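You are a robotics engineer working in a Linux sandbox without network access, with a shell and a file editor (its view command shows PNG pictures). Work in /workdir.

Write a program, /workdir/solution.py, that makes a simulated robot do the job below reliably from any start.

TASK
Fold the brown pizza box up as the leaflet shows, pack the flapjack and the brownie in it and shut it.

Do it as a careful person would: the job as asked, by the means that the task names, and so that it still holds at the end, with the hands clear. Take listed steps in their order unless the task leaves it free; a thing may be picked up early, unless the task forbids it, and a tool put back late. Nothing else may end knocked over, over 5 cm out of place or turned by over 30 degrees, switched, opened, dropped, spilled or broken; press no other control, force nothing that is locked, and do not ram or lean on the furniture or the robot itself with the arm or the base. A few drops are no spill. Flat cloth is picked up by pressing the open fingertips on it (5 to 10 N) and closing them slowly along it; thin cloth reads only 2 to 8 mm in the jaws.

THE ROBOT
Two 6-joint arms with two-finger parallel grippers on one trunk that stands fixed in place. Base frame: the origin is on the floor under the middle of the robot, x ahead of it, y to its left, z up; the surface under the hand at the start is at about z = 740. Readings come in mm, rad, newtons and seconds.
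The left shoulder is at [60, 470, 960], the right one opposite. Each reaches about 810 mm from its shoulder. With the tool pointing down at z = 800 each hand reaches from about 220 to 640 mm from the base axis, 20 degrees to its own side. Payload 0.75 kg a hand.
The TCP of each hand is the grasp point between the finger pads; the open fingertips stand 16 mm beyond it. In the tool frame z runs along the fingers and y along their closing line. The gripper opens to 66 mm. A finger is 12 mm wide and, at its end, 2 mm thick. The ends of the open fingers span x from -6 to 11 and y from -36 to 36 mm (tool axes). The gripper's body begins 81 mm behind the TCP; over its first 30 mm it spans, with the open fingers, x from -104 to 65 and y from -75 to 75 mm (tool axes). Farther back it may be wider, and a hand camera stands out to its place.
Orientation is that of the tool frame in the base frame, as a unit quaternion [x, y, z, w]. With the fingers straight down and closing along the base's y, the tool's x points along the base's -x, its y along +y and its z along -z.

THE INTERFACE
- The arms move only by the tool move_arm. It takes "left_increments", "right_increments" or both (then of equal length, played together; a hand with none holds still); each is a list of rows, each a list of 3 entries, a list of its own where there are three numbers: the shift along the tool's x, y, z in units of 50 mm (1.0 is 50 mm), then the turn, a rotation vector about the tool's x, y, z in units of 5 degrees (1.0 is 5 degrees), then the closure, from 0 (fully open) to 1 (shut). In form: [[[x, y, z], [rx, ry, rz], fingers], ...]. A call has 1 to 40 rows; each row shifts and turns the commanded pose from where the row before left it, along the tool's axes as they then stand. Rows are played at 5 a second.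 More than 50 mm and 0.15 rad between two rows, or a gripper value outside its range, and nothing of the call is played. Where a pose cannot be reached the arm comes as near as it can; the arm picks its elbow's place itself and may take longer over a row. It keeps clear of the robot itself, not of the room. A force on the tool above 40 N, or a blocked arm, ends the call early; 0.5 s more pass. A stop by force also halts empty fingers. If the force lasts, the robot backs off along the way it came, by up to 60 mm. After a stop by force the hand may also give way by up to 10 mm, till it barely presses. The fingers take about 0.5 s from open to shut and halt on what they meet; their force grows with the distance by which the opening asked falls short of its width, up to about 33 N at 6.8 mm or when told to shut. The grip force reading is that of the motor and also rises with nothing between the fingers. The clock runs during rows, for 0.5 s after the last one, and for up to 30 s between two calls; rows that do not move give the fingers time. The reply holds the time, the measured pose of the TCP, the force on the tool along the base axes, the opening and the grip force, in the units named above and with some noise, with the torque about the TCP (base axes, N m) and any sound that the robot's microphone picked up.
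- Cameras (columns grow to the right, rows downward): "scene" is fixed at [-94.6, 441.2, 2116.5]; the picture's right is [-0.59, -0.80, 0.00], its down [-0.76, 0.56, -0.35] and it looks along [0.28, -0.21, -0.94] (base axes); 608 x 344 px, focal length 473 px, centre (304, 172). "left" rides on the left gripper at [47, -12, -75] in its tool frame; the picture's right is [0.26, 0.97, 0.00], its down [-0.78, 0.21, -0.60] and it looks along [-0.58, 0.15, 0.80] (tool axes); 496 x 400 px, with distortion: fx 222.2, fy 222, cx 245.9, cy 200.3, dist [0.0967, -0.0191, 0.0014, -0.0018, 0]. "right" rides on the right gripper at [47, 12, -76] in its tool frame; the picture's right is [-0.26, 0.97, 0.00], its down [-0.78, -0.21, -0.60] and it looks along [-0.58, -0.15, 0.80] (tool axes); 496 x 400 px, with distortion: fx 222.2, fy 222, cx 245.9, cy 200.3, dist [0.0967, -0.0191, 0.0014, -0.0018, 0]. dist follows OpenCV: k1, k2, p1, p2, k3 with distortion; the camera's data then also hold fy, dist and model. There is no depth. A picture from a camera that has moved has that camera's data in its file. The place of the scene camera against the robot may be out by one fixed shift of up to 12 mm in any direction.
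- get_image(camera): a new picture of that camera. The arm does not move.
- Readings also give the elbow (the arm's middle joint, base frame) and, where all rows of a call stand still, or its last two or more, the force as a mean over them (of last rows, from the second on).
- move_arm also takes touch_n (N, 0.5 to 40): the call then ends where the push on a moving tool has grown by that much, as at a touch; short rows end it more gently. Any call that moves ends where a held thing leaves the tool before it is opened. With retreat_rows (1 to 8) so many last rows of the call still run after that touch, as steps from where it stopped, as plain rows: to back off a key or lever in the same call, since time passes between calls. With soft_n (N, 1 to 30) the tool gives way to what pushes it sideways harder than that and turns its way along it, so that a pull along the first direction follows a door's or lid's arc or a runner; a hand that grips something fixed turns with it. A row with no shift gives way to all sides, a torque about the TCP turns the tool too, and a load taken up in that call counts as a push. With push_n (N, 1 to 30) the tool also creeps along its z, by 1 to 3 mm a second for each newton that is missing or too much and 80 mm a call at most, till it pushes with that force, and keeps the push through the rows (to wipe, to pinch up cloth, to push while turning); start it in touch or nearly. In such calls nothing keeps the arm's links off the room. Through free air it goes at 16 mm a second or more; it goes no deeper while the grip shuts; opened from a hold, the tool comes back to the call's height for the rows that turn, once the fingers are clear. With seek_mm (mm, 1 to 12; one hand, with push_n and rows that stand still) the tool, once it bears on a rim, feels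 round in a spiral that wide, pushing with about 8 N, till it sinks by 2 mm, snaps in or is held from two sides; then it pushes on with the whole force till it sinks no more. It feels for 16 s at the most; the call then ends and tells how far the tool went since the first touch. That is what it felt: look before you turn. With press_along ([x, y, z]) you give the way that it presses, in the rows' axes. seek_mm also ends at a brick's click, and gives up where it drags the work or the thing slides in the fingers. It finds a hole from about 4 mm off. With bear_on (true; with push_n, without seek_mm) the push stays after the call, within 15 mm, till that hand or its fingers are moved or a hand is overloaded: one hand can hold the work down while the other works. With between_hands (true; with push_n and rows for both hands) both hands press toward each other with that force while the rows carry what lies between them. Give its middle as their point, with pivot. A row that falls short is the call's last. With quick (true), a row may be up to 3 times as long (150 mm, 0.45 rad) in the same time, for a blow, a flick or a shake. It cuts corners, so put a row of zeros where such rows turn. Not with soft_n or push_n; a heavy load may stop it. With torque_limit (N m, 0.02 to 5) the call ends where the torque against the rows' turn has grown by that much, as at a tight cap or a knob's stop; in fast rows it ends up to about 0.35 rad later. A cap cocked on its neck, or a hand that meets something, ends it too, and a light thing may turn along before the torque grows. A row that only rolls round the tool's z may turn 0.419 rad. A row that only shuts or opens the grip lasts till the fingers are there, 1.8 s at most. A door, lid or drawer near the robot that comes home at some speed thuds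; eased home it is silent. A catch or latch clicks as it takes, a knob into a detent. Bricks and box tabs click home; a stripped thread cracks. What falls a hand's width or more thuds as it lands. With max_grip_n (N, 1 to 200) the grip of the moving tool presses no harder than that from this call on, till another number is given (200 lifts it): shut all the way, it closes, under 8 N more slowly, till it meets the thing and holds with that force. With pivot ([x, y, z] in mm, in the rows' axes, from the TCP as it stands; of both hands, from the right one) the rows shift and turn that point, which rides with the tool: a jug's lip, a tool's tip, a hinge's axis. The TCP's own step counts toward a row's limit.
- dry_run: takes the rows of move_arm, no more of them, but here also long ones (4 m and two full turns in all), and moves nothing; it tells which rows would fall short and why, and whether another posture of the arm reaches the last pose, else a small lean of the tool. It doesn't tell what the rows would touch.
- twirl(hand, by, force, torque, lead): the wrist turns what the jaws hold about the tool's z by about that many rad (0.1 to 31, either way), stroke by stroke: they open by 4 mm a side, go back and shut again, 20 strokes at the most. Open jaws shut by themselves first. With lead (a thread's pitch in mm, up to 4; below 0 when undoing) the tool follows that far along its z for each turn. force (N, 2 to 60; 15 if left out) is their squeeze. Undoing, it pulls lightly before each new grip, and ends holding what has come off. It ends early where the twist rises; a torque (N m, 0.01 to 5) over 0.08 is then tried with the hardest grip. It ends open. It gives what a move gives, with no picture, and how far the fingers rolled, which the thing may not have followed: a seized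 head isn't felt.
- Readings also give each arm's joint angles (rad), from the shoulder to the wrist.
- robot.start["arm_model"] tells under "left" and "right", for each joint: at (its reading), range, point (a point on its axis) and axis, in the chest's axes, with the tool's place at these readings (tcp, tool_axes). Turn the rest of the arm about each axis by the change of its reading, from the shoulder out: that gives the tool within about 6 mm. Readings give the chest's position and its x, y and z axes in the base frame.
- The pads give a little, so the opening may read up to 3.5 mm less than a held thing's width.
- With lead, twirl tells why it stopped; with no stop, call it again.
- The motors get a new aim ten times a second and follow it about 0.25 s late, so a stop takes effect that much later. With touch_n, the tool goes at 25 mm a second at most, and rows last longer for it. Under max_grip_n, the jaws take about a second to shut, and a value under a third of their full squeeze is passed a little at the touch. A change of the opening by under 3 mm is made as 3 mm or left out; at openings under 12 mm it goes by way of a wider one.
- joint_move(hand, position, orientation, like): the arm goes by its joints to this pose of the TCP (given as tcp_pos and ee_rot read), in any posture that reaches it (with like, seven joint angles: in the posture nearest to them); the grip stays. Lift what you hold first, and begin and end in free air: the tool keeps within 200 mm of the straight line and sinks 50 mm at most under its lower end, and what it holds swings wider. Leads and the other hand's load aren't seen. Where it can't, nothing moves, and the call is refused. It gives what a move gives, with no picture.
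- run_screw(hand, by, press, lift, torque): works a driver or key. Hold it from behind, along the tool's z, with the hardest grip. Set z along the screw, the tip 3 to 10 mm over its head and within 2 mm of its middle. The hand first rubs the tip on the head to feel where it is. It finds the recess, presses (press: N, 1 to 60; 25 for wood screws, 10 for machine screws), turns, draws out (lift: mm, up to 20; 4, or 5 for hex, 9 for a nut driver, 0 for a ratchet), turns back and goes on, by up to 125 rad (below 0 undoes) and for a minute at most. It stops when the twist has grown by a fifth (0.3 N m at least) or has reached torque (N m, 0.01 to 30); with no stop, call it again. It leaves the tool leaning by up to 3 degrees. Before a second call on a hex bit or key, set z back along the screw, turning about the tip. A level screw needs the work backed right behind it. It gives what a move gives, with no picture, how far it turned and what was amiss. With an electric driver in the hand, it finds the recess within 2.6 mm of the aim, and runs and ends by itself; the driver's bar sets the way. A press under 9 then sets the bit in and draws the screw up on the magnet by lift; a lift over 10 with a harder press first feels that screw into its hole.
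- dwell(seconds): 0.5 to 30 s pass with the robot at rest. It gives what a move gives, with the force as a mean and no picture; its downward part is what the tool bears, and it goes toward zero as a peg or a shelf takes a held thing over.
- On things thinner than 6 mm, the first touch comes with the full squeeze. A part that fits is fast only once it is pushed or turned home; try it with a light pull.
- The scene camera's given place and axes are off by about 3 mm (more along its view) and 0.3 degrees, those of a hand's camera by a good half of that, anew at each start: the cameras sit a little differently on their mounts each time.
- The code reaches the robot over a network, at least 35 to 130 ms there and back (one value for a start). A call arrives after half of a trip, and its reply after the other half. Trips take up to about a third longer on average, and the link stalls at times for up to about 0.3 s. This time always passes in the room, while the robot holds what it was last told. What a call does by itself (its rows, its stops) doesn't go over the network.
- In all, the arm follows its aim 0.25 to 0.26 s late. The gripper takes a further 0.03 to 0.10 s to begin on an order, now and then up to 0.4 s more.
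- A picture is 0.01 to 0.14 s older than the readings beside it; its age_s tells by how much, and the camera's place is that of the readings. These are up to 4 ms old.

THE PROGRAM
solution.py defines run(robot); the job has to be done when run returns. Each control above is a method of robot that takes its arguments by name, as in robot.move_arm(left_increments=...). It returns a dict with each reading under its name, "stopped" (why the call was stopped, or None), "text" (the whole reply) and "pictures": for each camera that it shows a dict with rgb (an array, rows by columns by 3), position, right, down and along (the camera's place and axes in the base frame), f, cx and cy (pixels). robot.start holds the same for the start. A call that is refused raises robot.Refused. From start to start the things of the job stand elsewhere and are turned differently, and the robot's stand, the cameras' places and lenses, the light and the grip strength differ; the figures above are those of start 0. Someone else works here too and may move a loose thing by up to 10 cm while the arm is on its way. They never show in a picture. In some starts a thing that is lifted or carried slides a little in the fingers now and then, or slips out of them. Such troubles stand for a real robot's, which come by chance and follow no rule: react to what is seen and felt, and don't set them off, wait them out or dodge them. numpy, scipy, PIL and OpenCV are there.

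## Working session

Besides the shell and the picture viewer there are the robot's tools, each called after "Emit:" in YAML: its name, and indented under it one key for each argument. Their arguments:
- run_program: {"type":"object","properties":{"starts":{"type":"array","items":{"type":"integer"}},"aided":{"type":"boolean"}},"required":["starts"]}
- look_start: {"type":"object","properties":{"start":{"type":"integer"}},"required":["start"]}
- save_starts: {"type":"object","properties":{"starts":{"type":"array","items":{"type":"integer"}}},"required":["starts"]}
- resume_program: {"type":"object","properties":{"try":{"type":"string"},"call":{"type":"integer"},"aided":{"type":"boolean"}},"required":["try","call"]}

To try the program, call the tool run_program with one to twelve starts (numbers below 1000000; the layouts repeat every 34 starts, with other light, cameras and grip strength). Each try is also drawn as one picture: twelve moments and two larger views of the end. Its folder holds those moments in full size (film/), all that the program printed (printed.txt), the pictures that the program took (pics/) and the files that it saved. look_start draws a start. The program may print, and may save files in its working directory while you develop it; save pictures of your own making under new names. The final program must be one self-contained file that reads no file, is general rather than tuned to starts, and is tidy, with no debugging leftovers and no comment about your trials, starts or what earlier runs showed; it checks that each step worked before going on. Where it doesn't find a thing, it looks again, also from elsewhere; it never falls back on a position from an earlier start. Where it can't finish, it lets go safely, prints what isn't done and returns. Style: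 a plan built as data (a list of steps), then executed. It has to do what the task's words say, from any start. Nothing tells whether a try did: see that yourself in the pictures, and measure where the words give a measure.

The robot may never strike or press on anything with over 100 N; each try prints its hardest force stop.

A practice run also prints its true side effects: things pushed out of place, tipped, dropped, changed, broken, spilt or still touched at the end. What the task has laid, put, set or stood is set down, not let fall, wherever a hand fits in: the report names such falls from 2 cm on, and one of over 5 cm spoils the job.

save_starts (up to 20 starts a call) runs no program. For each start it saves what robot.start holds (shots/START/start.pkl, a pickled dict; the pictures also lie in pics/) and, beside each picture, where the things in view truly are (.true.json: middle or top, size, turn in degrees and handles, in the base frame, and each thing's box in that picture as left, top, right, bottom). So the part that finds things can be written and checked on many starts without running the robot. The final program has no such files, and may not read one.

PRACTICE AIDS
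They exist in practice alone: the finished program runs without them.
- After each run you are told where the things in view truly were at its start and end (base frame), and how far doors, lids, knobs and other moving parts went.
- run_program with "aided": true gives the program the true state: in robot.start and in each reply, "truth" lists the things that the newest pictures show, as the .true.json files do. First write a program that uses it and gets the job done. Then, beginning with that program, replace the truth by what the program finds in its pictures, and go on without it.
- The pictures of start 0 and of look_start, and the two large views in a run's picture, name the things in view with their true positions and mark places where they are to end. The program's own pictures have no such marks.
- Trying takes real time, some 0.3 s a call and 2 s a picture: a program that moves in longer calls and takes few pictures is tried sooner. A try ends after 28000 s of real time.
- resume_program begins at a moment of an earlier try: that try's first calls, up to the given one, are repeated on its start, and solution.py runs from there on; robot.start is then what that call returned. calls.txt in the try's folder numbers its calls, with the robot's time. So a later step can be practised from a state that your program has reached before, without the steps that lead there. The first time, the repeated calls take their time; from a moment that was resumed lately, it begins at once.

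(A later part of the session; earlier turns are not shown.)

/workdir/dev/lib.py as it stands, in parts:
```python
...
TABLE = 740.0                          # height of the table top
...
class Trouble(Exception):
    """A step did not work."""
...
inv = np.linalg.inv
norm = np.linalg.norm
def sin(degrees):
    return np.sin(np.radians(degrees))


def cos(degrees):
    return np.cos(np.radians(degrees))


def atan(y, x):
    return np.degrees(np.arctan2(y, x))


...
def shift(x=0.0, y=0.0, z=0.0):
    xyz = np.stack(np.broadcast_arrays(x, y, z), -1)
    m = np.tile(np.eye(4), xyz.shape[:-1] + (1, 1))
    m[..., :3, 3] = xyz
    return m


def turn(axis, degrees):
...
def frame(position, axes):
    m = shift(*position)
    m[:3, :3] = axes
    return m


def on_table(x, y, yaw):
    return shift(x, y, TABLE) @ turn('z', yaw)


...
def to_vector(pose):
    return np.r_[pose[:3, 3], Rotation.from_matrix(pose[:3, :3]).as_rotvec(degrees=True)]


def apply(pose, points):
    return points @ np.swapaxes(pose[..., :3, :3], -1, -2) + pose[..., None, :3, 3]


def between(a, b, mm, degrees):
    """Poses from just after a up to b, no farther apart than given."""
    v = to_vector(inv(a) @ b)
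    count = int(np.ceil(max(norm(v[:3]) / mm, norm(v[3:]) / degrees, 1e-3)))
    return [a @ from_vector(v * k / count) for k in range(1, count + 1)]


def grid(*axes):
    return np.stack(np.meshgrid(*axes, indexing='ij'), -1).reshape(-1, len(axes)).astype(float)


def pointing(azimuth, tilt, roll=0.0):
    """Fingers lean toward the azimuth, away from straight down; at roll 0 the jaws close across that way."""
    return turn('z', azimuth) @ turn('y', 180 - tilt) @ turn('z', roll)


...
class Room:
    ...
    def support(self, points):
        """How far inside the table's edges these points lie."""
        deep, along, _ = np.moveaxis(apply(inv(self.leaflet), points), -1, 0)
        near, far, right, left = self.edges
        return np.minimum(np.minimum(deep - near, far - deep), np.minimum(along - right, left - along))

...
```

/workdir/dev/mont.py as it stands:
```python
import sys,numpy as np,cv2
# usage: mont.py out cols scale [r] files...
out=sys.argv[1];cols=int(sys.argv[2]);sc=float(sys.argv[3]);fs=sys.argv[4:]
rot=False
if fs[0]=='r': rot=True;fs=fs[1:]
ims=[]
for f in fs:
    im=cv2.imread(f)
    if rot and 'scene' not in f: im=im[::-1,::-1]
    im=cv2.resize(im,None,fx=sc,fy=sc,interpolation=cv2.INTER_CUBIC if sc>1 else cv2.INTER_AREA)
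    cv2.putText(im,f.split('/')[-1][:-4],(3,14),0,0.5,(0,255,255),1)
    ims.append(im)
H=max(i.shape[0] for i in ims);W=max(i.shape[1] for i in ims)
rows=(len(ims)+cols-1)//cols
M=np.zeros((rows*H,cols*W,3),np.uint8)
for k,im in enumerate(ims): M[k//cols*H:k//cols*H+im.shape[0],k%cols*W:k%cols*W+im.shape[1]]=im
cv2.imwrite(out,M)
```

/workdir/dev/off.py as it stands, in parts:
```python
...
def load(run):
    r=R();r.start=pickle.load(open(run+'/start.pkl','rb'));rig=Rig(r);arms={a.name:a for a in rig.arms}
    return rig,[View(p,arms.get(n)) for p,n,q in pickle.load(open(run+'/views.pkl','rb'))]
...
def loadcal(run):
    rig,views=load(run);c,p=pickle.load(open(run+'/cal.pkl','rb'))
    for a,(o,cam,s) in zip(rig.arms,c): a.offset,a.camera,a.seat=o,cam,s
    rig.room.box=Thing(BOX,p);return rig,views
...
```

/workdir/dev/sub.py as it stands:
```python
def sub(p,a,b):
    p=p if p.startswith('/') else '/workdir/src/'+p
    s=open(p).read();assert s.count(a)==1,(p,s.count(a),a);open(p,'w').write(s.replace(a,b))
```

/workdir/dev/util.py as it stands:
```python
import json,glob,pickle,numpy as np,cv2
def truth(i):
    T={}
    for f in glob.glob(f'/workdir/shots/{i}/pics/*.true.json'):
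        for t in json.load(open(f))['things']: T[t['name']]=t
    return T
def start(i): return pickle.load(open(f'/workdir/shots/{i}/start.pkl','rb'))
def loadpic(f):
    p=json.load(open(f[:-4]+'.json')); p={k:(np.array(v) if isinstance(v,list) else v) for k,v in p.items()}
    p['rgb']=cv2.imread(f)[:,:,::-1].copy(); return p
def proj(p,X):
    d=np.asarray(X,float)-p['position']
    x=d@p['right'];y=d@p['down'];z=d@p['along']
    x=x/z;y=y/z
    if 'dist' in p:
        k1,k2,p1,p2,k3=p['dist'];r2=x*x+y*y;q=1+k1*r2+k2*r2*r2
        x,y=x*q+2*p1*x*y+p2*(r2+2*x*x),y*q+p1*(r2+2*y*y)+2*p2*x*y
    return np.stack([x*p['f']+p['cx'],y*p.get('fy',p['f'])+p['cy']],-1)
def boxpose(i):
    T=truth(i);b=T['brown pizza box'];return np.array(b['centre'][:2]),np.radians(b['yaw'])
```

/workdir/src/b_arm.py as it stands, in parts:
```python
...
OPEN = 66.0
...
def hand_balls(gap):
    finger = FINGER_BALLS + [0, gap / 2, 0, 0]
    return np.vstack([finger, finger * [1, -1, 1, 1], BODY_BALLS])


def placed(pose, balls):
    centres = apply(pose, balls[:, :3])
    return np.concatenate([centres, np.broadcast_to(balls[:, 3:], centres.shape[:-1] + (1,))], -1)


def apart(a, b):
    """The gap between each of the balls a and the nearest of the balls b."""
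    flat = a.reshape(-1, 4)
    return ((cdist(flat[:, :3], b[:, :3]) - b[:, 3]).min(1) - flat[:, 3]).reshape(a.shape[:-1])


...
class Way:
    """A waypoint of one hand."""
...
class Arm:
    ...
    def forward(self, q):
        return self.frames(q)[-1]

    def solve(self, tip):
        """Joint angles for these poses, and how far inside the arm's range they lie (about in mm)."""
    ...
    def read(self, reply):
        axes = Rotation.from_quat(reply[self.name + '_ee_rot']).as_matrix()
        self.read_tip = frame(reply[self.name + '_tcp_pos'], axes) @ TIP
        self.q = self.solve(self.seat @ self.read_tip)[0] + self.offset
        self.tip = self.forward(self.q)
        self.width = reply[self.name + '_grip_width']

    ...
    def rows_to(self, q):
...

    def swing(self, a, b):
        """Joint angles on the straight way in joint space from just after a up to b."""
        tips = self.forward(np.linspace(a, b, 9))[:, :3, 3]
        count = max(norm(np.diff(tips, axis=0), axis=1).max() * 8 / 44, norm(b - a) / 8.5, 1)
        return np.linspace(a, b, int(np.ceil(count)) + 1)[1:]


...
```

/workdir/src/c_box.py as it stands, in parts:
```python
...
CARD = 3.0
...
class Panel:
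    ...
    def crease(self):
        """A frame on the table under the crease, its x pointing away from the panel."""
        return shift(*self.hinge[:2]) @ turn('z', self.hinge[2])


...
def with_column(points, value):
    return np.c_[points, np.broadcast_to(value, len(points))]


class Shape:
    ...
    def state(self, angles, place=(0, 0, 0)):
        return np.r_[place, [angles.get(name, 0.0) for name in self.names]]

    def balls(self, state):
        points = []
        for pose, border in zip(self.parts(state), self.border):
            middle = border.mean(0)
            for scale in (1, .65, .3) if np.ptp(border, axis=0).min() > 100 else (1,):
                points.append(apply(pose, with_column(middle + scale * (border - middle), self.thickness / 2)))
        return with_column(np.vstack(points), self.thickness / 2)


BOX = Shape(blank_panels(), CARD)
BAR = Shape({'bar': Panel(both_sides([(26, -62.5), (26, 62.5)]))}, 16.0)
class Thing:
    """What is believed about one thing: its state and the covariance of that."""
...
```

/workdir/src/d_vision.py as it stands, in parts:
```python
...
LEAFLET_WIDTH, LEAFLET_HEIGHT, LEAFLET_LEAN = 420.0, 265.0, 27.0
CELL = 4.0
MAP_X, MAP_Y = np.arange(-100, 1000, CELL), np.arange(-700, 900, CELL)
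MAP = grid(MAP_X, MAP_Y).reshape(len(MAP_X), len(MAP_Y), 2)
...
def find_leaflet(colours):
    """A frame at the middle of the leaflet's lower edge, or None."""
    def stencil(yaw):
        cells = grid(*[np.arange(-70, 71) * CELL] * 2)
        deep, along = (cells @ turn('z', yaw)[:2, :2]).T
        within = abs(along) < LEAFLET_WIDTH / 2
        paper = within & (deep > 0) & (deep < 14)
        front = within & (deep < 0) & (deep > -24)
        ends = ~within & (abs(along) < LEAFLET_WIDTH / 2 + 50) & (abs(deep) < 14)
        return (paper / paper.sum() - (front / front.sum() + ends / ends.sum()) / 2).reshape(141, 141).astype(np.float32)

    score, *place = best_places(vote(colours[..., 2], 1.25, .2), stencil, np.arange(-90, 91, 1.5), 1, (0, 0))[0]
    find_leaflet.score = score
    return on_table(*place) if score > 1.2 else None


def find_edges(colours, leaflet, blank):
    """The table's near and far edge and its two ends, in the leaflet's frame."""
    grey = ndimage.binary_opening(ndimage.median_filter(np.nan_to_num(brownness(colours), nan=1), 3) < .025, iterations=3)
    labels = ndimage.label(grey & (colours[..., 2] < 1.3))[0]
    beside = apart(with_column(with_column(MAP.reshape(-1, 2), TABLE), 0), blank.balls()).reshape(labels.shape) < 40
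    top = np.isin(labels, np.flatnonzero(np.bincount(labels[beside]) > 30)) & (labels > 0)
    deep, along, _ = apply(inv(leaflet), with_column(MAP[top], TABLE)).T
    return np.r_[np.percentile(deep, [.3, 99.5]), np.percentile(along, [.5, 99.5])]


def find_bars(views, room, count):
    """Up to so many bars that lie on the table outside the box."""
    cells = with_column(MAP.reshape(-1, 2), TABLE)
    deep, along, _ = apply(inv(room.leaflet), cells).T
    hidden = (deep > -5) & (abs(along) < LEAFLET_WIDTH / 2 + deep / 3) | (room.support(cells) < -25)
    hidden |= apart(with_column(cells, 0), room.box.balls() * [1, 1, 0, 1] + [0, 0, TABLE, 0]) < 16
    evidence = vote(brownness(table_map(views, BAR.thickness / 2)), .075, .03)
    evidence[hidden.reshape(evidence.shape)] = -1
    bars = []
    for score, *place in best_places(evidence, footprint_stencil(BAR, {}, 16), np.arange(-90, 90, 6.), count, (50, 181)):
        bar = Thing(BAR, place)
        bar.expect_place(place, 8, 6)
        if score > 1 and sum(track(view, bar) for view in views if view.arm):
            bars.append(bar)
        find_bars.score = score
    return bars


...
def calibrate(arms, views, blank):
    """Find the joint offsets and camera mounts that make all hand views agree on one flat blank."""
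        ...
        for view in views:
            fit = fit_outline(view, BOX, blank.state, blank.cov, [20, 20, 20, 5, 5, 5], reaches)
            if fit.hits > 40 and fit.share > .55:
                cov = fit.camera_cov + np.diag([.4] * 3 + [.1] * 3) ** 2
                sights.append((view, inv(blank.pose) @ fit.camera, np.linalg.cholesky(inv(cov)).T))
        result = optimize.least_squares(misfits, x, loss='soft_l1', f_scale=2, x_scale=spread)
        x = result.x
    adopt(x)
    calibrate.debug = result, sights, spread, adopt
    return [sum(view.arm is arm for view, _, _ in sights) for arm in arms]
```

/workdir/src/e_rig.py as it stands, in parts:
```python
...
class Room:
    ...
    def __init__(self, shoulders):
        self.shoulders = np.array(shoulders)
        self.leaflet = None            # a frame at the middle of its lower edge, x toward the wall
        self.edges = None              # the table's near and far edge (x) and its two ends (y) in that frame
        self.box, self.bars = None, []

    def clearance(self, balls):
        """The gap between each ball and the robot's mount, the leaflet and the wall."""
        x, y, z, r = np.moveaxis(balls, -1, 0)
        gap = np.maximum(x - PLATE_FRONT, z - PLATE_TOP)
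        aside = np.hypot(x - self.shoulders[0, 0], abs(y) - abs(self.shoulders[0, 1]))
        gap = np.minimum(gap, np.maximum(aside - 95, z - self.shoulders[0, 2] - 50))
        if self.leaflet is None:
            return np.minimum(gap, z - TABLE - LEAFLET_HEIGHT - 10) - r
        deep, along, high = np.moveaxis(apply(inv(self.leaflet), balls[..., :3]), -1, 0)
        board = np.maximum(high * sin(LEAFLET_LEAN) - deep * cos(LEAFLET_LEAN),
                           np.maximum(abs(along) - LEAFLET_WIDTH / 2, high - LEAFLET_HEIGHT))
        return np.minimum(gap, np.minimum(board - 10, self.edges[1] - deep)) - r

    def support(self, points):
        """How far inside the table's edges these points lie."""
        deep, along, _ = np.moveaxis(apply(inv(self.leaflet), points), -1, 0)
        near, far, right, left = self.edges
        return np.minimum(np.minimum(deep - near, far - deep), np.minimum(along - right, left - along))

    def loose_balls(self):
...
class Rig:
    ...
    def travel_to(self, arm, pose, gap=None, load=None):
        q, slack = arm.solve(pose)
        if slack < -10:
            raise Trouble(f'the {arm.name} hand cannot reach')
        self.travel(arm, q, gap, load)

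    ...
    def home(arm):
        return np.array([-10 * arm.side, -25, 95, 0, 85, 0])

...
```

```bash
cd /workdir
cat > src/f_roles.py <<'E'


# ---------------------------------------------------------------- sharing a step out between the hands

ENOUGH = 25.0                          # room to spare beyond this counts no more


@dataclass
class Role:
    """One manner in which a hand can do its part of a step: named beats, each a list of waypoints."""
    beats: dict                        # in the box's frame
    cost: float = 0
    elsewhere: dict = field(default_factory=dict)      # beats in the base frame


class Part:
    """All roles for one part of a step, boiled down to key poses."""

    def __init__(self, roles, obstacles):
        self.roles = list(roles)
        self.keys, last = [], None     # (beat, index)
        for beat, ways in self.roles[0].beats.items():
            for k, way in enumerate(ways):
                if last is None or k == len(ways) - 1 or norm(to_vector(inv(last) @ way.pose)) > 30:
                    self.keys.append((beat, k))
                    last = way.pose
        self.gaps = [self.roles[0].beats[beat][k].gap for beat, k in self.keys]
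        poses = np.array([[role.beats[beat][k].pose for beat, k in self.keys] for role in self.roles])
        balls = placed(poses, np.array([hand_balls(gap) for gap in self.gaps]))
        upper = balls[:, :, UPPER_HAND]
        room = np.minimum(apart(upper, obstacles) + 8, upper[..., 2] - upper[..., 3]).min((1, 2))
        fit = room > 0
        self.roles = [role for role, good in zip(self.roles, fit) if good]
        self.poses, self.balls, self.room = poses[fit], balls[fit], np.minimum(2 * room[fit], ENOUGH)
        self.costs = np.array([role.cost for role in self.roles])

    def fitness(self, arm, room, pose):
        """For each role, its postures and how much the arm has to spare in it with the box at that pose."""
        q, slack = arm.solve(pose @ self.poses)
        spare = np.minimum(slack.min(1), self.room)
        spare[abs(np.diff(q, axis=1)).max((1, 2)) > 120] = -1
        able = spare > 0
        if able.any():
            near = room.clearance(placed(pose, self.balls[able].reshape(-1, 4))).reshape(able.sum(), -1)
            spare[able] = np.minimum(spare[able], near.min(1))
        return q, spare

    def moments(self, other, order):
        """Pairs of own and other keys: the one hand moves while the other stands where it last stopped."""
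        times = [[order.index(beat) for beat, _ in part.keys] for part in (self, other)]
        pairs = [(i, np.searchsorted(times[1], t) - 1) for i, t in enumerate(times[0]) if times[1][0] < t < times[1][-1]]
        pairs += [(np.searchsorted(times[0], t) - 1, j) for j, t in enumerate(times[1]) if times[0][0] < t < times[0][-1]]
        return pairs


@dataclass
class Cast:
    """Which arm takes the leading role, and the roles of the other arm."""
    spare: float
    arm: Arm
    roles: list


class Casting:
    """Finds the best cast of a step for any place of the box."""

    def __init__(self, rig, step, angles):
        self.rig = rig
        leading, *helping = step.parts(angles)
        course = [angles | change for change in step.course]
        self.lead = Part(leading, raised_balls(course, without=step.touched))
        self.helps = [Part(roles, raised_balls(course, without=touched)) for roles, touched in helping]
        self.moments = [self.lead.moments(part, step.order) for part in self.helps]
        self.between = [np.min([[apart(part.balls[:, j], balls[i]).min(1) for balls in self.lead.balls]
                                for i, j in moments], 0) - 10 for part, moments in zip(self.helps, self.moments)]
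        self.reach = {arm: np.array([self.reach_elsewhere(arm, role) for role in self.lead.roles]) for arm in rig.arms}

    def reach_elsewhere(self, arm, role):
        poses = np.array([way.pose for ways in role.elsewhere.values() for way in ways]).reshape(-1, 4, 4)
        room = self.rig.room.clearance(placed(poses, hand_balls(OPEN)))
        return min(arm.solve(poses)[1].min(initial=ENOUGH), room.min(initial=ENOUGH))

    def best(self, place):
        pose, room, best = on_table(*place), self.rig.room, Cast(0, None, [])
        for arm in self.rig.arms:
            q, spare = self.lead.fitness(arm, room, pose)
            spare = np.minimum(spare, self.reach[arm]) - self.lead.costs
            if spare.max() <= best.spare:
                continue
            helps = [part.fitness(self.rig.other(arm), room, pose) for part in self.helps]
            for k in np.argsort(-spare)[:8]:
                if spare[k] <= best.spare:
                    break
                chosen = [self.partner(n, arm, k, q[k], *fit, best.spare) for n, fit in enumerate(helps)]
                total = min([spare[k]] + [score for score, _ in chosen])
                if total > best.spare:
                    best = Cast(total, arm, [self.lead.roles[k]] + [role for _, role in chosen])
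        return best

    def partner(self, n, arm, k, lead_q, q, spare, least):
        """The role for a helping part that goes best with the leading role k, and its score."""
        part, other, best = self.helps[n], self.rig.other(arm), (least, None)
        own, theirs = np.array(self.moments[n]).T
        bound = np.minimum(spare, self.between[n][k]) - part.costs
        tries = [j for j in np.argsort(-bound)[:12] if bound[j] > least]
        if tries:
            lead = arm.balls(lead_q[own], OPEN)
            for j, balls in zip(tries, other.balls(q[tries][:, theirs], 0)):
                if bound[j] > best[0]:
                    near = min(min(apart(a[ARM], b).min(), apart(b[ARM], a).min()) for a, b in zip(lead, balls))
                    best = max(best, (min(bound[j], near - 15), part.roles[j]), key=lambda pair: pair[0])
        return best


def raised_balls(course, without=()):
    """Balls along the panels that stand up at some time, in the box's frame."""
    balls = np.vstack([BOX.balls(BOX.state(angles), without) for angles in course]) - [0, 0, TABLE, 0]
    return np.vstack([balls[balls[:, 2] > 12], [0, 0, -1e3, 0]])


class Hand:
    """An arm at work in a role."""

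    def __init__(self, rig, arm, role):
        self.rig, self.arm, self.role = rig, arm, role
        self.frame = rig.room.box.pose

    def come(self, beat):
        """Go to where the beat begins and take a fresh look at the box from there."""
        box, first = self.rig.room.box, self.role.beats[beat][0]
        self.rig.travel_to(self.arm, box.pose @ first.pose, first.gap)
        self.rig.confirm(self.arm, box)
        self.frame = box.pose

    def play(self, beat, braced_by=None):
        self.follow(self.role.beats[beat], braced_by)

    def follow(self, ways, braced_by=None):
        """A hand that holds the box meanwhile leans against the push."""
        rows = {self.arm: [], **({braced_by.arm: []} if braced_by else {})}
        for way in ways:
            own = self.arm.rows([way.within(self.frame)])
            rows[self.arm] += own
            if braced_by:
                holder = braced_by.arm
                rows[holder] += holder.brace(np.r_[-.6 * self.arm.load[:2], holder.load[2]], len(own))
        self.rig.play(rows)

    @property
    def lag(self):
        """From where the fingers were meant to be to where they are, in the box's axes."""
        return self.frame[:3, :3].T @ (self.arm.tip - self.arm.forward(self.arm.goal))[:3, 3]

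    def feel(self, beat, direction, braced_by=None):
        """Play a beat that ends against something, and shift the role to where that was met."""
        self.play(beat, braced_by)
        off = self.lag @ direction
        self.frame = self.frame @ shift(*off * direction)
        return off
E
cat > src/g_steps.py <<'E'


# ---------------------------------------------------------------- the steps

SIDES = {'right': 1, 'left': -1}
SPRING_BACK = .585                     # a crease that is held for some seconds keeps this share of its angle
HOVER = 100.0
DOWN = np.array([0, 0, -1.])


def leaning(lean, side, flip):
    """Fingers down, leaning toward x and toward y; the jaws close along x."""
    return turn('y', -lean) @ turn('x', side) @ pointing(0, 0, 90 * flip)


def fingertip(hand, toward, gap):
    """The lowest corner of the finger that lies toward that end of x, in the hand's own frame."""
    return shift(-5 * np.sign(round(hand[2, 0], 1)), toward * np.sign(hand[0, 1]) * gap / 2)


def on_arc(angle, radius, height=0.0):
    """x and z of a point on a panel that is folded up by the angle, in the frame of its crease."""
    return -radius * cos(angle), height + radius * sin(angle)


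def push(angle, inward, onward):
    """A force on a panel that is folded up by the angle: toward its crease, and round it."""
    return inward * cos(angle) + onward * sin(angle), 0, onward * cos(angle) - inward * sin(angle)


def within(pose, **beats):
    return {beat: [way.within(pose) for way in ways] for beat, ways in beats.items()}


def pressing(spots, force):
    """Roles that hold the box down with shut fingers on one of the spots."""
    for spot, azimuth, tilt, roll in itertools.product(spots, range(0, 360, 45), (15, 33, 50), range(0, 360, 90)):
        hand = pointing(azimuth, tilt, roll)
        above, near, on = (shift(*spot, z) @ hand for z in (HOVER, CARD + 9, CARD))
        yield Role({'hold': [Way(above, 0), Way(near, 0), Way(on, 0, (0, 0, -force), pace=2.5, rest=1)],
                    'let go': [Way(near, 0, pace=5), Way(above, 0)]}, cost=tilt / 20)


def pinch(angles, panel, side, u, v, tilt, flip):
    """The hand astride an upright panel at a point of the blank, leaning along the panel by the tilt."""
    part = shift(z=-TABLE) @ BOX.parts(BOX.state(angles))[BOX.names.index(panel)]
    return part @ shift(side * u, v, CARD / 2) @ turn('z', 90 + side * (90 - tilt)) @ turn('y', 90) @ turn('z', 90 * flip)


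def wall_grips(angles, places, tilts):
    """Poses astride a side wall; a tilt above zero points the fingers toward the lid."""
    for (name, side), v, tilt, flip in itertools.product(SIDES.items(), places, tilts, (1, -1)):
        yield pinch(angles, f'{name} wall', side, 86.5 + 32 + abs(tilt) / 8, v, tilt, flip)


def taking(pose, gap=44):
    return [Way(shift(z=65) @ pose, gap), Way(pose, gap), Way(pose, 0, rest=2)]


def leaving(pose, gap=30):
    return [Way(pose, gap, rest=1), Way(shift(z=65) @ pose, gap)]


def check_pinch(hand):
    if not 1 < hand.arm.width < 5:
        raise Trouble(f'the {hand.arm.name} hand has no card in it')


class Step:
    title = ''
    order = ()                         # of the beats of all its parts
    touched = ()                       # the panels that the leading hand may touch
    course = [{}]                      # angles that the box goes through; the last are the result
    supports = np.zeros((0, 2))        # points in the box's frame that need the table under them

    def parts(self, angles):
        """The roles for the leading hand; then for each part of the other hand its roles and what they touch."""
        raise NotImplementedError

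    def perform(self, rig, *hands):
        raise NotImplementedError

    def check(self, rig):
        """Raise Trouble unless the step is seen to be done."""


class Crease(Step):
    """Lift a flat panel by its edge, and bend it so far over that it springs back to the angle wanted."""
    order = ('hold', 'touch', 'push', 'flick', 'bend', 'over', 'back', 'let go')
    FLICK = 50

    def __init__(self, panel, length, angle, least, carried=()):
        self.title, self.panel, self.length, self.least = f'fold up the {panel}', panel, length, least
        self.touched, self.crease = (panel, *carried), BOX.panels[panel].crease
        self.peak = angle / SPRING_BACK
        self.course = [{panel: a} for a in (60, 120, self.peak, angle)]
        self.supports = apply(self.crease, np.array([[-length - 30, 0, 0], [100, 0, 0]]))[:, :2]

    def parts(self, angles):
        spots = apply(self.crease, with_column(grid([100, 125], [-25, 25]), 0))[:, :2]
        return [(self.lifting(side, flip) for side in (-35, -25, -15, 15, 25, 35) for flip in (1, -1)),
                (pressing(spots, 26), ())]

    def lifting(self, side, flip):
        hand, edge, radius = leaning(9, side, flip), self.length, self.length - 12

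        def at(x, z, gap=OPEN, **more):
            return Way(shift(x, 0, z) @ hand @ inv(fingertip(hand, -1, gap)), gap, **more)

        def on_face(angle, force, gap=22, **more):
            return at(*on_arc(angle - atan(CARD / 2, radius), radius, CARD / 2), gap, load=push(angle, 0, force), **more)

        rest = self.peak * SPRING_BACK
        return Role(within(
            self.crease,
            touch=[at(-edge - 12, HOVER - 10), at(-edge - 11, 12), at(-edge - 11, 0, load=(0, 0, -8), pace=4, rest=1)],
            push=[at(-edge - 9, 0, load=(0, 0, -2)), at(-edge, 0, load=(0, 0, -2), pace=3),
                  at(-edge, 0, load=push(0, 9, 0)), at(-edge, 0, load=push(0, 18, 0), rest=1)],
            flick=[at(*on_arc(a, edge), load=push(a, 18, min(4, a / 3) + 1.5)) for a in np.linspace(0, self.FLICK, 9)[1:]],
            bend=[on_face(58, 4, OPEN, pace=5), on_face(86, 4, rest=1)]
            + [on_face(a, 4) for a in np.linspace(86, self.peak - 14, 7)[1:]],
            over=[on_face(self.peak, 4, pace=4, rest=1)],
            back=[on_face(a, 0) for a in np.linspace(self.peak, rest, 6)[1:]]
            + [on_face(rest - 24, 0, 44), at(on_arc(rest - 24, radius)[0], HOVER - 10, 44)]), cost=abs(abs(side) - 22) / 6)


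class Ear(Step):
    """Pinch an ear from above and twist it in."""
    order = ('hold', 'take', 'twist', 'back', 'let go')

    def __init__(self, side, end):
        self.panel, self.side, self.end = f'{side} {end} ear', SIDES[side], 1 if end == 'back' else -1
        self.title, self.touched = f'fold in the {self.panel}', (self.panel,)
        self.course = [{self.panel: a} for a in (-25, 138, 80)]

    def parts(self, angles):
        spots = [(0, -self.end * v) for v in (20, 70, 120)]
        return [(self.twisting(angles, flip, tilt) for flip in (1, -1) for tilt in (0,)), (pressing(spots, 15), ())]

    def twisting(self, angles, flip, tilt):
        def at(angle):
            return pinch(angles | {self.panel: angle}, self.panel, self.side, 86.5 + 30, self.end * (88.3 + 40),
                         tilt, flip)

        start = angles.get(self.panel, 0)
        return Role({'take': taking(at(start), 52),
                     'twist': [Way(at(a), 0) for a in np.linspace(start, 138, 16)[1:]],
                     'back': [Way(at(a), 0) for a in np.linspace(138, 80, 6)[1:]] + leaving(at(80))})


FRONT = ('front wall', 'wall top', 'inner wall')
FRONT_EARS = ('right front ear', 'left front ear')


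class RaiseFront(Step):
    """Tip the box up by a side wall, put a finger under the front and fold that up at its lowest crease."""
    title = 'fold up the front wall'
    order = ('take', 'tip', 'under', 'lower', 'hold', 'fold', 'back', 'let go')
    touched = FRONT
    course = [{'front wall': a} for a in (20, 92, 48)]

    def parts(self, angles):
        return [(self.folding(side, flip) for side in (-30, -15, 0, 15, 30) for flip in (1, -1)),
                (map(self.tipping, wall_grips(angles, (-20, 10, 40), (-40, -20, 0))), ('right wall', 'left wall')),
                (pressing(grid([-25, 25], [0, 35]), 20), ())]

    @staticmethod
    def tipping(grip):
        lid_end = shift(y=372)
        return Role({'take': taking(grip), 'tip': [Way(lid_end @ turn('x', -4.5) @ inv(lid_end) @ grip, 0, pace=6)],
                     'lower': [Way(shift(z=2) @ grip, 0, pace=6)] + leaving(shift(z=2) @ grip, 44)})

    @staticmethod
    def folding(side, flip):
        def at(x, z, lean, **more):
            hand = leaning(lean, side, flip)
            return Way(shift(x, 0, z) @ hand @ inv(fingertip(hand, -1, OPEN)), **more)

        return Role(within(
            BOX.panels['front wall'].crease,
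            under=[at(-175, 60, 50), at(-165, 8, 50), at(-100, 8, 50, pace=10), at(-95, 18, 50, pace=10)],
            fold=[at(*on_arc(a, r), lean, pace=10)
                  for a, r, lean in ((25, 95, 45), (45, 92, 35), (60, 90, 25), (75, 90, 15), (92, 90, 10))],
            back=[at(*on_arc(a, r), 10) for a, r in ((70, 90), (45, 105), (42, 150))] + [at(-130, 140, 10)]),
            cost=abs(side) / 8)


class RollFront(Step):
    """Roll the inner wall over the front ears, then squeeze and rock it till its tabs click into the base."""
    title = 'roll the inner wall over and lock it'
    order = ('hold', 'roll', 'clasp', 'let go', 'squeeze', 'rock', 'leave')
    touched = FRONT + FRONT_EARS
    course = [{'front wall': 90, 'wall top': 80, 'inner wall': 100} | dict.fromkeys(FRONT_EARS, 90)]

    def parts(self, angles):
        return [(self.rolling(side, flip) for side in (-20, -10, 0, 10, 20) for flip in (1, -1)),
                (pressing(grid([-25, 25], [35, 70]), 20), ())]

    @staticmethod
    def rolling(side, flip):
        def ahead(x, z, lean, load=(0, 0, 0), pace=8):
            return Way(shift(x, 0, z) @ leaning(lean, side, flip) @ shift(y=-flip * OPEN / 2), OPEN, load, pace)

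        def astride(x, z, lean, gap, **more):
            return Way(shift(x, 0, z) @ leaning(lean, side, flip), gap, **more)

        over = [ahead(*on_arc(90 + a, 24, 58.6), 25 if a < 30 else 15, np.add(push(90 + a, 0, 6), (2, 0, 0)))
                for a in range(20, 121, 20)]
        return Role(within(
            BOX.panels['front wall'].crease,
            roll=[ahead(-110, 140, 25), ahead(-95, 70, 25, pace=20), ahead(-50, 75, 25, (2, 0, 0)),
                  ahead(-3, 82.6, 25, (4, 0, 0)), *over, ahead(28, 36, 8, (0, 0, -4)), ahead(28, 28, 4, (0, 0, -3))],
            clasp=[astride(8, 24, 0, 40), astride(13, 26, 0, 29, rest=1)],
            squeeze=[astride(7, 24, -15, 29, pace=3), astride(7, 24, -15, 0, load=(0, 0, -4), rest=3)],
            rock=[astride(x, 24, lean, 0, load=(0, 0, -4), rest=2)
                  for lean, x in ((-10, 5), (-5, 4), (0, 3.5), (4, 3.5), (-5, 3), (-12, 1))],
            leave=[astride(3.5, 24, 0, 0)] + leaving(astride(3.5, 24, 0, 0).pose, 26)), cost=abs(side) / 4)


def bar_grips():
    """Poses across the middle of a bar, in its own frame, and what each costs."""
    for tilt, roll in itertools.product(range(-40, 41, 10), (0, 180)):
        yield shift(z=3 + 5 * sin(abs(tilt))) @ pointing(90, tilt, roll), abs(tilt) / 10


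class Pack(Step):
    """Lay a bar across the base of the box."""
    order = ('put', 'leave')

    def __init__(self, bar, v):
        self.title, self.bar, self.slot = 'pack a bar', bar, shift(0, v, CARD) @ turn('z', 90)

    def parts(self, angles):
        return [(self.packing(grip, cost, about) for grip, cost in bar_grips() for about in (0, 180))]

    def packing(self, grip, cost, about):
        put, pick = self.slot @ turn('z', about) @ grip, self.bar.pose @ grip
        return Role({'put': [Way(shift(z=85) @ put, 0), Way(put, 0)], 'leave': [Way(shift(z=85) @ put, 58)]}, cost,
                    {'pick': [Way(shift(z=70) @ pick), Way(pick)]})


LID = ('back wall', 'lid', 'flap', 'right wing', 'left wing')


def on_lid(back_wall, lid, along, off=0.0):
    """The point so far along the lid from its crease and so far off its outer face."""
    pose = (shift(0, 91.5, CARD / 2) @ turn('x', back_wall) @ shift(y=57) @ turn('x', lid)
            @ shift(0, along, -CARD / 2 - off))
    return shift(*pose[:3, 3])


class Shut(Step):
    """One hand pushes the lid up and over; the other curls the flap in behind the front wall and presses the lid home."""
    title = 'shut the lid'
    order = ('take', 'start', 'raise', 'free', 'lower', 'catch', 'block', 'tuck', 'press', 'off', 'leave')
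    touched = LID
    course = [{'back wall': b, 'lid': a} for b, a in ((30, 5), (60, 10), (90, 20), (90, 45))] + [
        {'back wall': 89, 'lid': 93, 'flap': 87, 'right back ear': 90, 'left back ear': 90}]

    def parts(self, angles):
        return [(self.pushing(angles['flap'], side, roll) for side in (-30, -15, 0, 15, 30) for roll in range(0, 360, 90)),
                (map(self.steadying, wall_grips(angles, (-45, -30), (45, 55))), ('right wall', 'left wall') + LID),
                ((self.tucking(side, flip) for side in (-20, -10, 0, 10, 20) for flip in (1, -1)), LID)]

    @staticmethod
    def steadying(grip):
        back = grip @ shift(z=-90)
        return Role({'take': [Way(back, 44), Way(grip, 44), Way(grip, 0, (0, 0, -2), rest=2)],
                     'free': [Way(grip, 26, rest=1), Way(back, 26)]})

    @staticmethod
    def pushing(flap, side, roll):
        def at(point, tilt, **more):
            return Way(point @ turn('x', -tilt) @ turn('y', side) @ pointing(-90, 0, roll), 0, **more)

        def under_flap(angle):
            point = (shift(0, 91.5, CARD / 2) @ turn('x', angle) @ shift(y=230.5) @ turn('x', flap) @ shift(0, 22, -5))
            return at(shift(*point[:3, 3]), 55, pace=12)

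        return Role({
            'start': [at(shift(0, 390, HOVER), 55), at(shift(0, 380, 16), 55), *map(under_flap, range(0, 41, 8))],
            'raise': [*map(under_flap, (30, 20, 10)), at(shift(0, 360, 17), 55), at(shift(0, 295, 17), 55, pace=12)]
            + [at(on_lid(*pose), tilt, pace=12)
               for *pose, tilt in ((40, 8, 145, 60), (80, 14, 135, 55), (90, 20, 130, 50), (90, 42, 128, 45))],
            'lower': [at(on_lid(90, 52, 110), 50, pace=8), at(on_lid(90, 62, 95), 55, pace=8)],
            'block': [at(on_lid(90, 62, 80, 20), 55), at(shift(0, 125, 100), 50), at(shift(0, 125, 45), 35),
                      at(shift(0, 96, 45), 30, pace=10)],
            'leave': [at(shift(0, 125, 45), 30), at(shift(0, 135, HOVER + 20), 30)]}, cost=abs(side) / 8)

    @staticmethod
    def tucking(side, flip):
        def at(short, tilt, gap, onward=0, down=0):
            upper = on_lid(90, 90 - short, 143.5)
            return Way(upper @ turn('z', 90) @ leaning(tilt, side, flip) @ shift(y=-flip * gap / 2), gap,
                       (0, onward, -down), pace=8)

        first = at(38, 30, OPEN)
        return Role({
            'catch': [Way(shift(0, -90, 50) @ first.pose), replace(first, pace=20), at(25, 30, OPEN, 0, 2)],
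            'tuck': [at(24, 33, 52, 2, 2), at(22, 35, 39, 3, 3), at(16, 41, 39, 3, 3), at(12, 44, 39, 3, 3),
                     at(12, 25, 50, 0, 3), at(11, 12, OPEN, 0, 3)],
            'press': [at(5, 10, OPEN, 0, 4), at(0, 10, OPEN, 0, 6)],
            'off': [at(3, 10, OPEN), replace(at(28, 10, OPEN), pace=20)]}, cost=abs(side) / 4)


def job(bars):
    """The steps in the leaflet's order."""
    steps = [Crease(f'{side} wall', 57.7, 89, 86, [f'{side} front ear', f'{side} back ear']) for side in SIDES]
    steps += [Ear(side, end) for end in ('front', 'back') for side in SIDES]
    steps += [RaiseFront(), RollFront()]
    steps += [Crease(f'{side} wing', 50, 91, 86) for side in SIDES] + [Crease('flap', 50, 62, 45)]
    steps += [Pack(bar, v) for bar, v in zip(bars, (37, -27))]
    return steps + [Shut()]
E
cat > /tmp/s.py <<'E'
from sub import sub
sub('b_arm.py','''def placed(pose, balls):
    centres = apply(pose, balls[:, :3])
    return np.concatenate([centres, np.broadcast_to(balls[:, 3:], centres.shape[:-1] + (1,))], -1)
''','''UPPER_HAND = hand_balls(0)[:, 2] < -30
ARM = slice(len(UPPER_HAND), None)     # the balls of forearm and upper arm


def placed(pose, balls):
    centres = apply(pose, balls[..., :3])
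    return np.concatenate([centres, np.broadcast_to(balls[..., 3:], centres.shape[:-1] + (1,))], -1)
''')
sub('b_arm.py','''    def swing(self''','''    def brace(self, load, count):
        """So many rows in which the hand stays where it is and comes to exert that force."""
        rows = []
        for self.load in np.linspace(self.load, load, count + 1)[1:]:
            rows += self.rows_to(self.goal)
        return rows

    def swing(self''')
sub('c_box.py','''    def balls(self, state):
        points = []
        for pose, border in zip(self.parts(state), self.border):
            middle = border.mean(0)
            for scale in (1, .65, .3) if np.ptp(border, axis=0).min() > 100 else (1,):
                points.append(apply(pose, with_column(middle + scale * (border - middle), self.thickness / 2)))
        return with_column(np.vstack(points), self.thickness / 2)
''','''    def balls(self, state, without=()):
        points = []
        for name, pose, border in zip(self.names, self.parts(state), self.border):
            middle = border.mean(0)
            for scale in (1, .65, .3) if np.ptp(border, axis=0).min() > 100 else (1,):
                if name not in without:
                    points.append(apply(pose, with_column(middle + scale * (border - middle), self.thickness / 2)))
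        return with_column(np.vstack(points), self.thickness / 2)
''')
sub('e_rig.py','''        self.edges = None              # the table's near and far edge (x) and its two ends (y) in that frame
''','')
sub('e_rig.py','self.edges[1] - deep','TABLE_BACK - deep')
sub('e_rig.py','''        near, far, right, left = self.edges
        return np.minimum(np.minimum(deep - near, far - deep), np.minimum(along - right, left - along))
''','''        return np.minimum(np.minimum(deep - TABLE_FRONT, TABLE_BACK - deep), TABLE_END - abs(along))
''')
s=open('/workdir/src/d_vision.py').read();a=s.index('def find_edges');b=s.index('def find_bars')
s=s[:a]+s[b:]
s=s.replace("    find_leaflet.score = score\n","").replace("        find_bars.score = score\n","").replace("    calibrate.debug = result, sights, spread, adopt\n","").replace('score > 1.2','score > 1').replace('score > 1 and','score > .8 and')
s=s.replace("CELL = 4.0\n","TABLE_FRONT, TABLE_BACK, TABLE_END = -450.0, 250.0, 650.0     # the table's edges, from the leaflet's lower edge\nCELL = 4.0\n")
open('/workdir/src/d_vision.py','w').write(s)
E
./py /tmp/s.py; dev/b.sh; cat >> dev/off.py <<'E'
def loadroom(run):
    rig,views=loadcal(run);l,e,b,bars=pickle.load(open(run+'/room.pkl','rb'));rig.room.leaflet=l;rig.room.bars=[Thing(BAR,p) for p in bars];return rig,views
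E
cat > /tmp/t.py <<'E'
from off import *
rig,views=loadroom('runs/046_start12');angles={}
for step in job(rig.room.bars):
    t=time.time();c=Casting(rig,step,angles);t1=time.time();b=c.best((380,30,0));t2=time.time()
    print(step.title,len(c.lead.roles),len(c.lead.keys),[len(p.roles) for p in c.helps],[round(x.max()) for x in c.between],'spare %.1f'%b.spare,b.arm and b.arm.name,'%.2f %.3f'%(t1-t,t2-t1))
    angles=angles|step.course[-1]
E
./py /tmp/t.py
```

```text
fold up the right wall 12 11 [286] [56] spare 0.0 None 0.30 0.001
fold up the left wall 12 11 [212] [52] spare 0.0 None 0.30 0.001
fold in the right front ear 2 10 [182] [137] spare 3.0 right 0.09 0.003
fold in the left front ear 2 10 [181] [137] spare 24.2 right 0.09 0.003
fold in the right back ear 2 10 [176] [137] spare 24.2 left 0.09 0.003
fold in the left back ear 2 10 [175] [137] spare 24.2 left 0.09 0.003
fold up the front wall 10 11 [36, 164] [185, 68] spare 23.1 right 0.29 0.004
roll the inner wall over and lock it 10 10 [212] [77] spare 8.4 right 0.16 0.003
fold up the right wing 11 11 [313] [59] spare 0.0 None 0.38 0.002
fold up the left wing 11 11 [270] [58] spare 0.0 None 0.32 0.001
fold up the flap 12 10 [234] [72] spare 0.0 None 0.52 0.002
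pack a bar 32 3 [] [] spare 0.0 None 0.02 0.001
pack a bar 32 3 [] [] spare 10.1 right 0.02 0.001
shut the lid 13 22 [12, 10] [102, 34] spare 12.1 left 0.15 0.004
```

```bash
cd /workdir; cat > /tmp/t.py <<'E'
from off import *
rig,views=loadroom('runs/046_start12');angles={}
for step in job(rig.room.bars)[:2]:
  c=Casting(rig,step,angles);pose=on_table(380,30,0)
  for a in rig.arms:
    q,s=a.solve(pose@c.lead.poses);near=rig.room.clearance(placed(pose,c.lead.balls))
    print(a.name,s.min(1),'\n',near.min((1,2)),near.min(1).argmin(1),c.lead.room)
  print(q[4],s[4])
E
./py /tmp/t.py
```

```text
left [-138.4 -143.7 -116.6 -122.5  -93.   -99.3  -33.2  -32.8   -8.9  -13.1    0.3   -1.3] 
 [-2.8 -6.   0.2 -2.1  2.2  0.8  0.8  2.2 -2.1  0.2 -6.  -2.8] [12 11 12 11 12 11  8 15  8 15  8 15] [25. 25. 25. 25. 25. 25. 25. 25. 25. 25. 25. 25.]
right [ -37.   -35.6  -44.9  -38.   -71.6  -64.4 -144.8 -138.  -169.3 -163.1 -191.8 -186.2] 
 [-2.8 -6.   0.2 -2.1  2.2  0.8  0.8  2.2 -2.1  0.2 -6.  -2.8] [12 11 12 11 12 11  8 15  8 15  8 15] [25. 25. 25. 25. 25. 25. 25. 25. 25. 25. 25. 25.]
[[ 43.7  71.   11.9  17.1  92.9 -43.6]
 [ 43.8  77.8  11.9  17.1  86.4 -45.5]
 [ 43.8  78.8  11.9  17.1  85.4 -45.8]
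 [ 44.5  78.8  11.9  17.1  85.2 -45.2]
 [ 45.   76.1  11.9  17.   87.6 -43.9]
 [ 45.7  74.8  11.9  16.9  88.6 -42.8]
 [ 47.8  75.   11.9  16.8  87.9 -40.8]
 [ 49.   72.8  18.5  16.7  83.4 -40.9]
 [ 49.5  69.1  27.6  17.   78.1 -42. ]
 [ 47.3  74.8  11.9  16.8  88.2 -41.3]
 [ 46.2  70.9  11.9  16.9  92.3 -41.2]] [-71.6 -65.7 -65.7 -57.8 -52.2 -44.3 -24.  -19.5 -12.2 -28.4 -43.7]
left [-36.6 -34.8 -30.7 -33.7  -1.2  -4.4  16.3  -2.1  -6.1 -17.9 -35.2 -56.4] 
 [-16.  -14.4 -17.  -15.8 -17.4 -16.6 -16.6 -17.4 -15.8 -17.  -14.4 -16. ] [ 8 15  8 15  8 15 12 11 12 11 12 11] [25. 25. 25. 25. 25. 25. 25. 25. 25. 25. 25. 25.]
right [-75.3 -83.3 -60.2 -51.9 -18.5 -28.2  11.3  16.  -18.9 -15.5 -39.6 -38.9] 
 [-16.  -14.4 -17.  -15.8 -17.4 -16.6 -16.6 -17.4 -15.8 -17.  -14.4 -16. ] [ 8 15  8 15  8 15 12 11 12 11 12 11] [25. 25. 25. 25. 25. 25. 25. 25. 25. 25. 25. 25.]
[[ 73.3  52.8  46.3 -12.5  92.9 165.2]
 [ 73.3  58.8  49.8 -12.6  83.6 167.2]
 [ 73.3  60.   49.8 -12.6  82.5 167.4]
 [ 72.2  61.   47.9 -12.8  83.2 166.2]
 [ 71.4  59.   45.9 -12.9  86.9 164.6]
 [ 70.3  59.2  42.7 -13.1  89.6 162.9]
 [ 67.4  64.2  33.5 -13.7  93.1 159.2]
 [ 65.9  69.1  25.8 -14.   95.4 157. ]
 [ 65.4  72.2  21.2 -14.1  96.7 156.1]
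 [ 68.2  62.6  36.3 -13.5  92.1 160.1]
 [ 69.6  57.6  37.4 -13.3  96.2 160.6]] [ -9.9   1.7   1.1   3.5   2.2  -3.1 -10.1 -14.8 -18.5  -8.2 -16.3]
```

```bash
cd /workdir; cat > /tmp/t.py <<'E'
from off import *
def clear(room,course,places,bars=()):
    balls=np.vstack([BOX.balls(BOX.state(a)) for a in course])-[0,0,TABLE,0]
    balls=balls[np.unique(np.round(balls[:,:3]/14),axis=0,return_index=True)[1]]
    w=placed(on_table(*places.T),balls)
    hi=room.clearance(w[:,balls[:,2]>25]).min(1,initial=99)
    deep,along,_=np.moveaxis(apply(inv(room.leaflet),w[...,:3]),-1,0)
    lo=np.maximum(-deep,abs(along)-210).min(1)
    sup=room.support(apply(on_table(*places.T),with_column(grid([-86,86],[-91,148]),0))).min(1)
    return np.minimum(np.minimum(hi,lo-5),sup)
run=sys.argv[1]
rig,views=loadroom(run);angles={};room=rig.room
X,Y,W=np.arange(250,620,25),np.arange(-260,420,35),np.arange(-36,85,12)
P=grid(X,Y,W);ims=[]
for step in job(rig.room.bars):
    t=time.time();c=Casting(rig,step,angles)
    ok=clear(room,[angles|x for x in step.course],P)
    if len(step.supports): ok=np.minimum(ok,room.support(apply(on_table(*P.T),with_column(step.supports,0))).min(1))
    S=np.array([min(o,c.best(p).spare) if o>0 else -1 for p,o in zip(P,ok)])
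    print(step.title,(ok>0).sum(),(S>0).sum(),(S>10).sum(),S.max().round(),P[S.argmax()],'%.1fs'%(time.time()-t))
    S=S.reshape(len(X),len(Y),len(W));im=np.zeros(S.shape+(3,),np.uint8);im[S>=0]=90;im[S>0]=(0,0,255);im[S>5]=(0,160,255);im[S>10]=(0,255,255);im[S>16]=(0,255,0)
    im=np.concatenate([np.pad(im[::-1,::-1,k],((0,1),(0,1),(0,0)),constant_values=255) for k in range(len(W))],1);ims.append(im)
    angles=angles|step.course[-1]
cv2.imwrite(f'/tmp/f{sys.argv[2]}.png',cv2.resize(np.vstack(ims),None,fx=4,fy=4,interpolation=0))
E
(./py /tmp/t.py runs/046_start12 a > /tmp/a.txt & ./py /tmp/t.py runs/046_start4 b > /tmp/b.txt; wait); cat /tmp/a.txt /tmp/b.txt; python3 dev/mont.py /tmp/m.png 2 1 /tmp/fa.png /tmp/fb.png
```

```text
fold up the right wall 1074 396 165 22.0 [300.  20.  24.] 2.9s
fold up the left wall 585 61 7 16.0 [375. -50.  36.] 1.0s
fold in the right front ear 682 226 119 24.0 [ 300. -155.    0.] 1.0s
fold in the left front ear 666 264 111 24.0 [350. -15.  12.] 1.1s
fold in the right back ear 750 238 140 24.0 [300. -15.   0.] 1.2s
fold in the left back ear 660 179 44 24.0 [375. -50.   0.] 1.1s
fold up the front wall 928 234 121 23.0 [325. -50.  12.] 1.9s
roll the inner wall over and lock it 1328 264 149 17.0 [ 300. -120.  -12.] 1.6s
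fold up the right wing 953 189 49 20.0 [ 500. -225.   48.] 2.4s
fold up the left wing 620 92 22 17.0 [ 450. -225.    0.] 1.5s
fold up the flap 586 199 125 24.0 [ 325. -155.    0.] 1.7s
pack a bar 651 262 200 25.0 [ 300. -190.    0.] 0.4s
pack a bar 651 287 135 22.0 [ 300. -260.    0.] 0.5s
shut the lid 815 187 113 23.0 [375. -85.   0.] 1.8s
fold up the right wall 632 290 97 22.0 [350.  55.  24.] 1.6s
fold up the left wall 411 91 19 16.0 [375.  90.  36.] 1.0s
fold in the right front ear 552 21 0 10.0 [400.  90.  84.] 0.4s
fold in the left front ear 555 160 81 24.0 [425. -15.  24.] 0.8s
fold in the right back ear 555 155 62 24.0 [350.  55.  24.] 0.8s
fold in the left back ear 526 113 22 24.0 [425. -15.  24.] 0.8s
fold up the front wall 612 85 32 23.0 [375.  20.  24.] 1.1s
roll the inner wall over and lock it 637 97 44 16.0 [375.  20.  36.] 0.8s
fold up the right wing 512 221 77 22.0 [ 575. -190.   48.] 1.6s
fold up the left wing 303 51 21 21.0 [600.  55.  84.] 1.0s
fold up the flap 351 110 51 24.0 [ 550. -155.   36.] 1.2s
pack a bar 372 52 0 1.0 [300.  90.   0.] 0.3s
pack a bar 372 198 0 10.0 [375.  20.  12.] 0.3s
shut the lid 601 13 1 12.0 [500. -50.  24.] 1.0s
```

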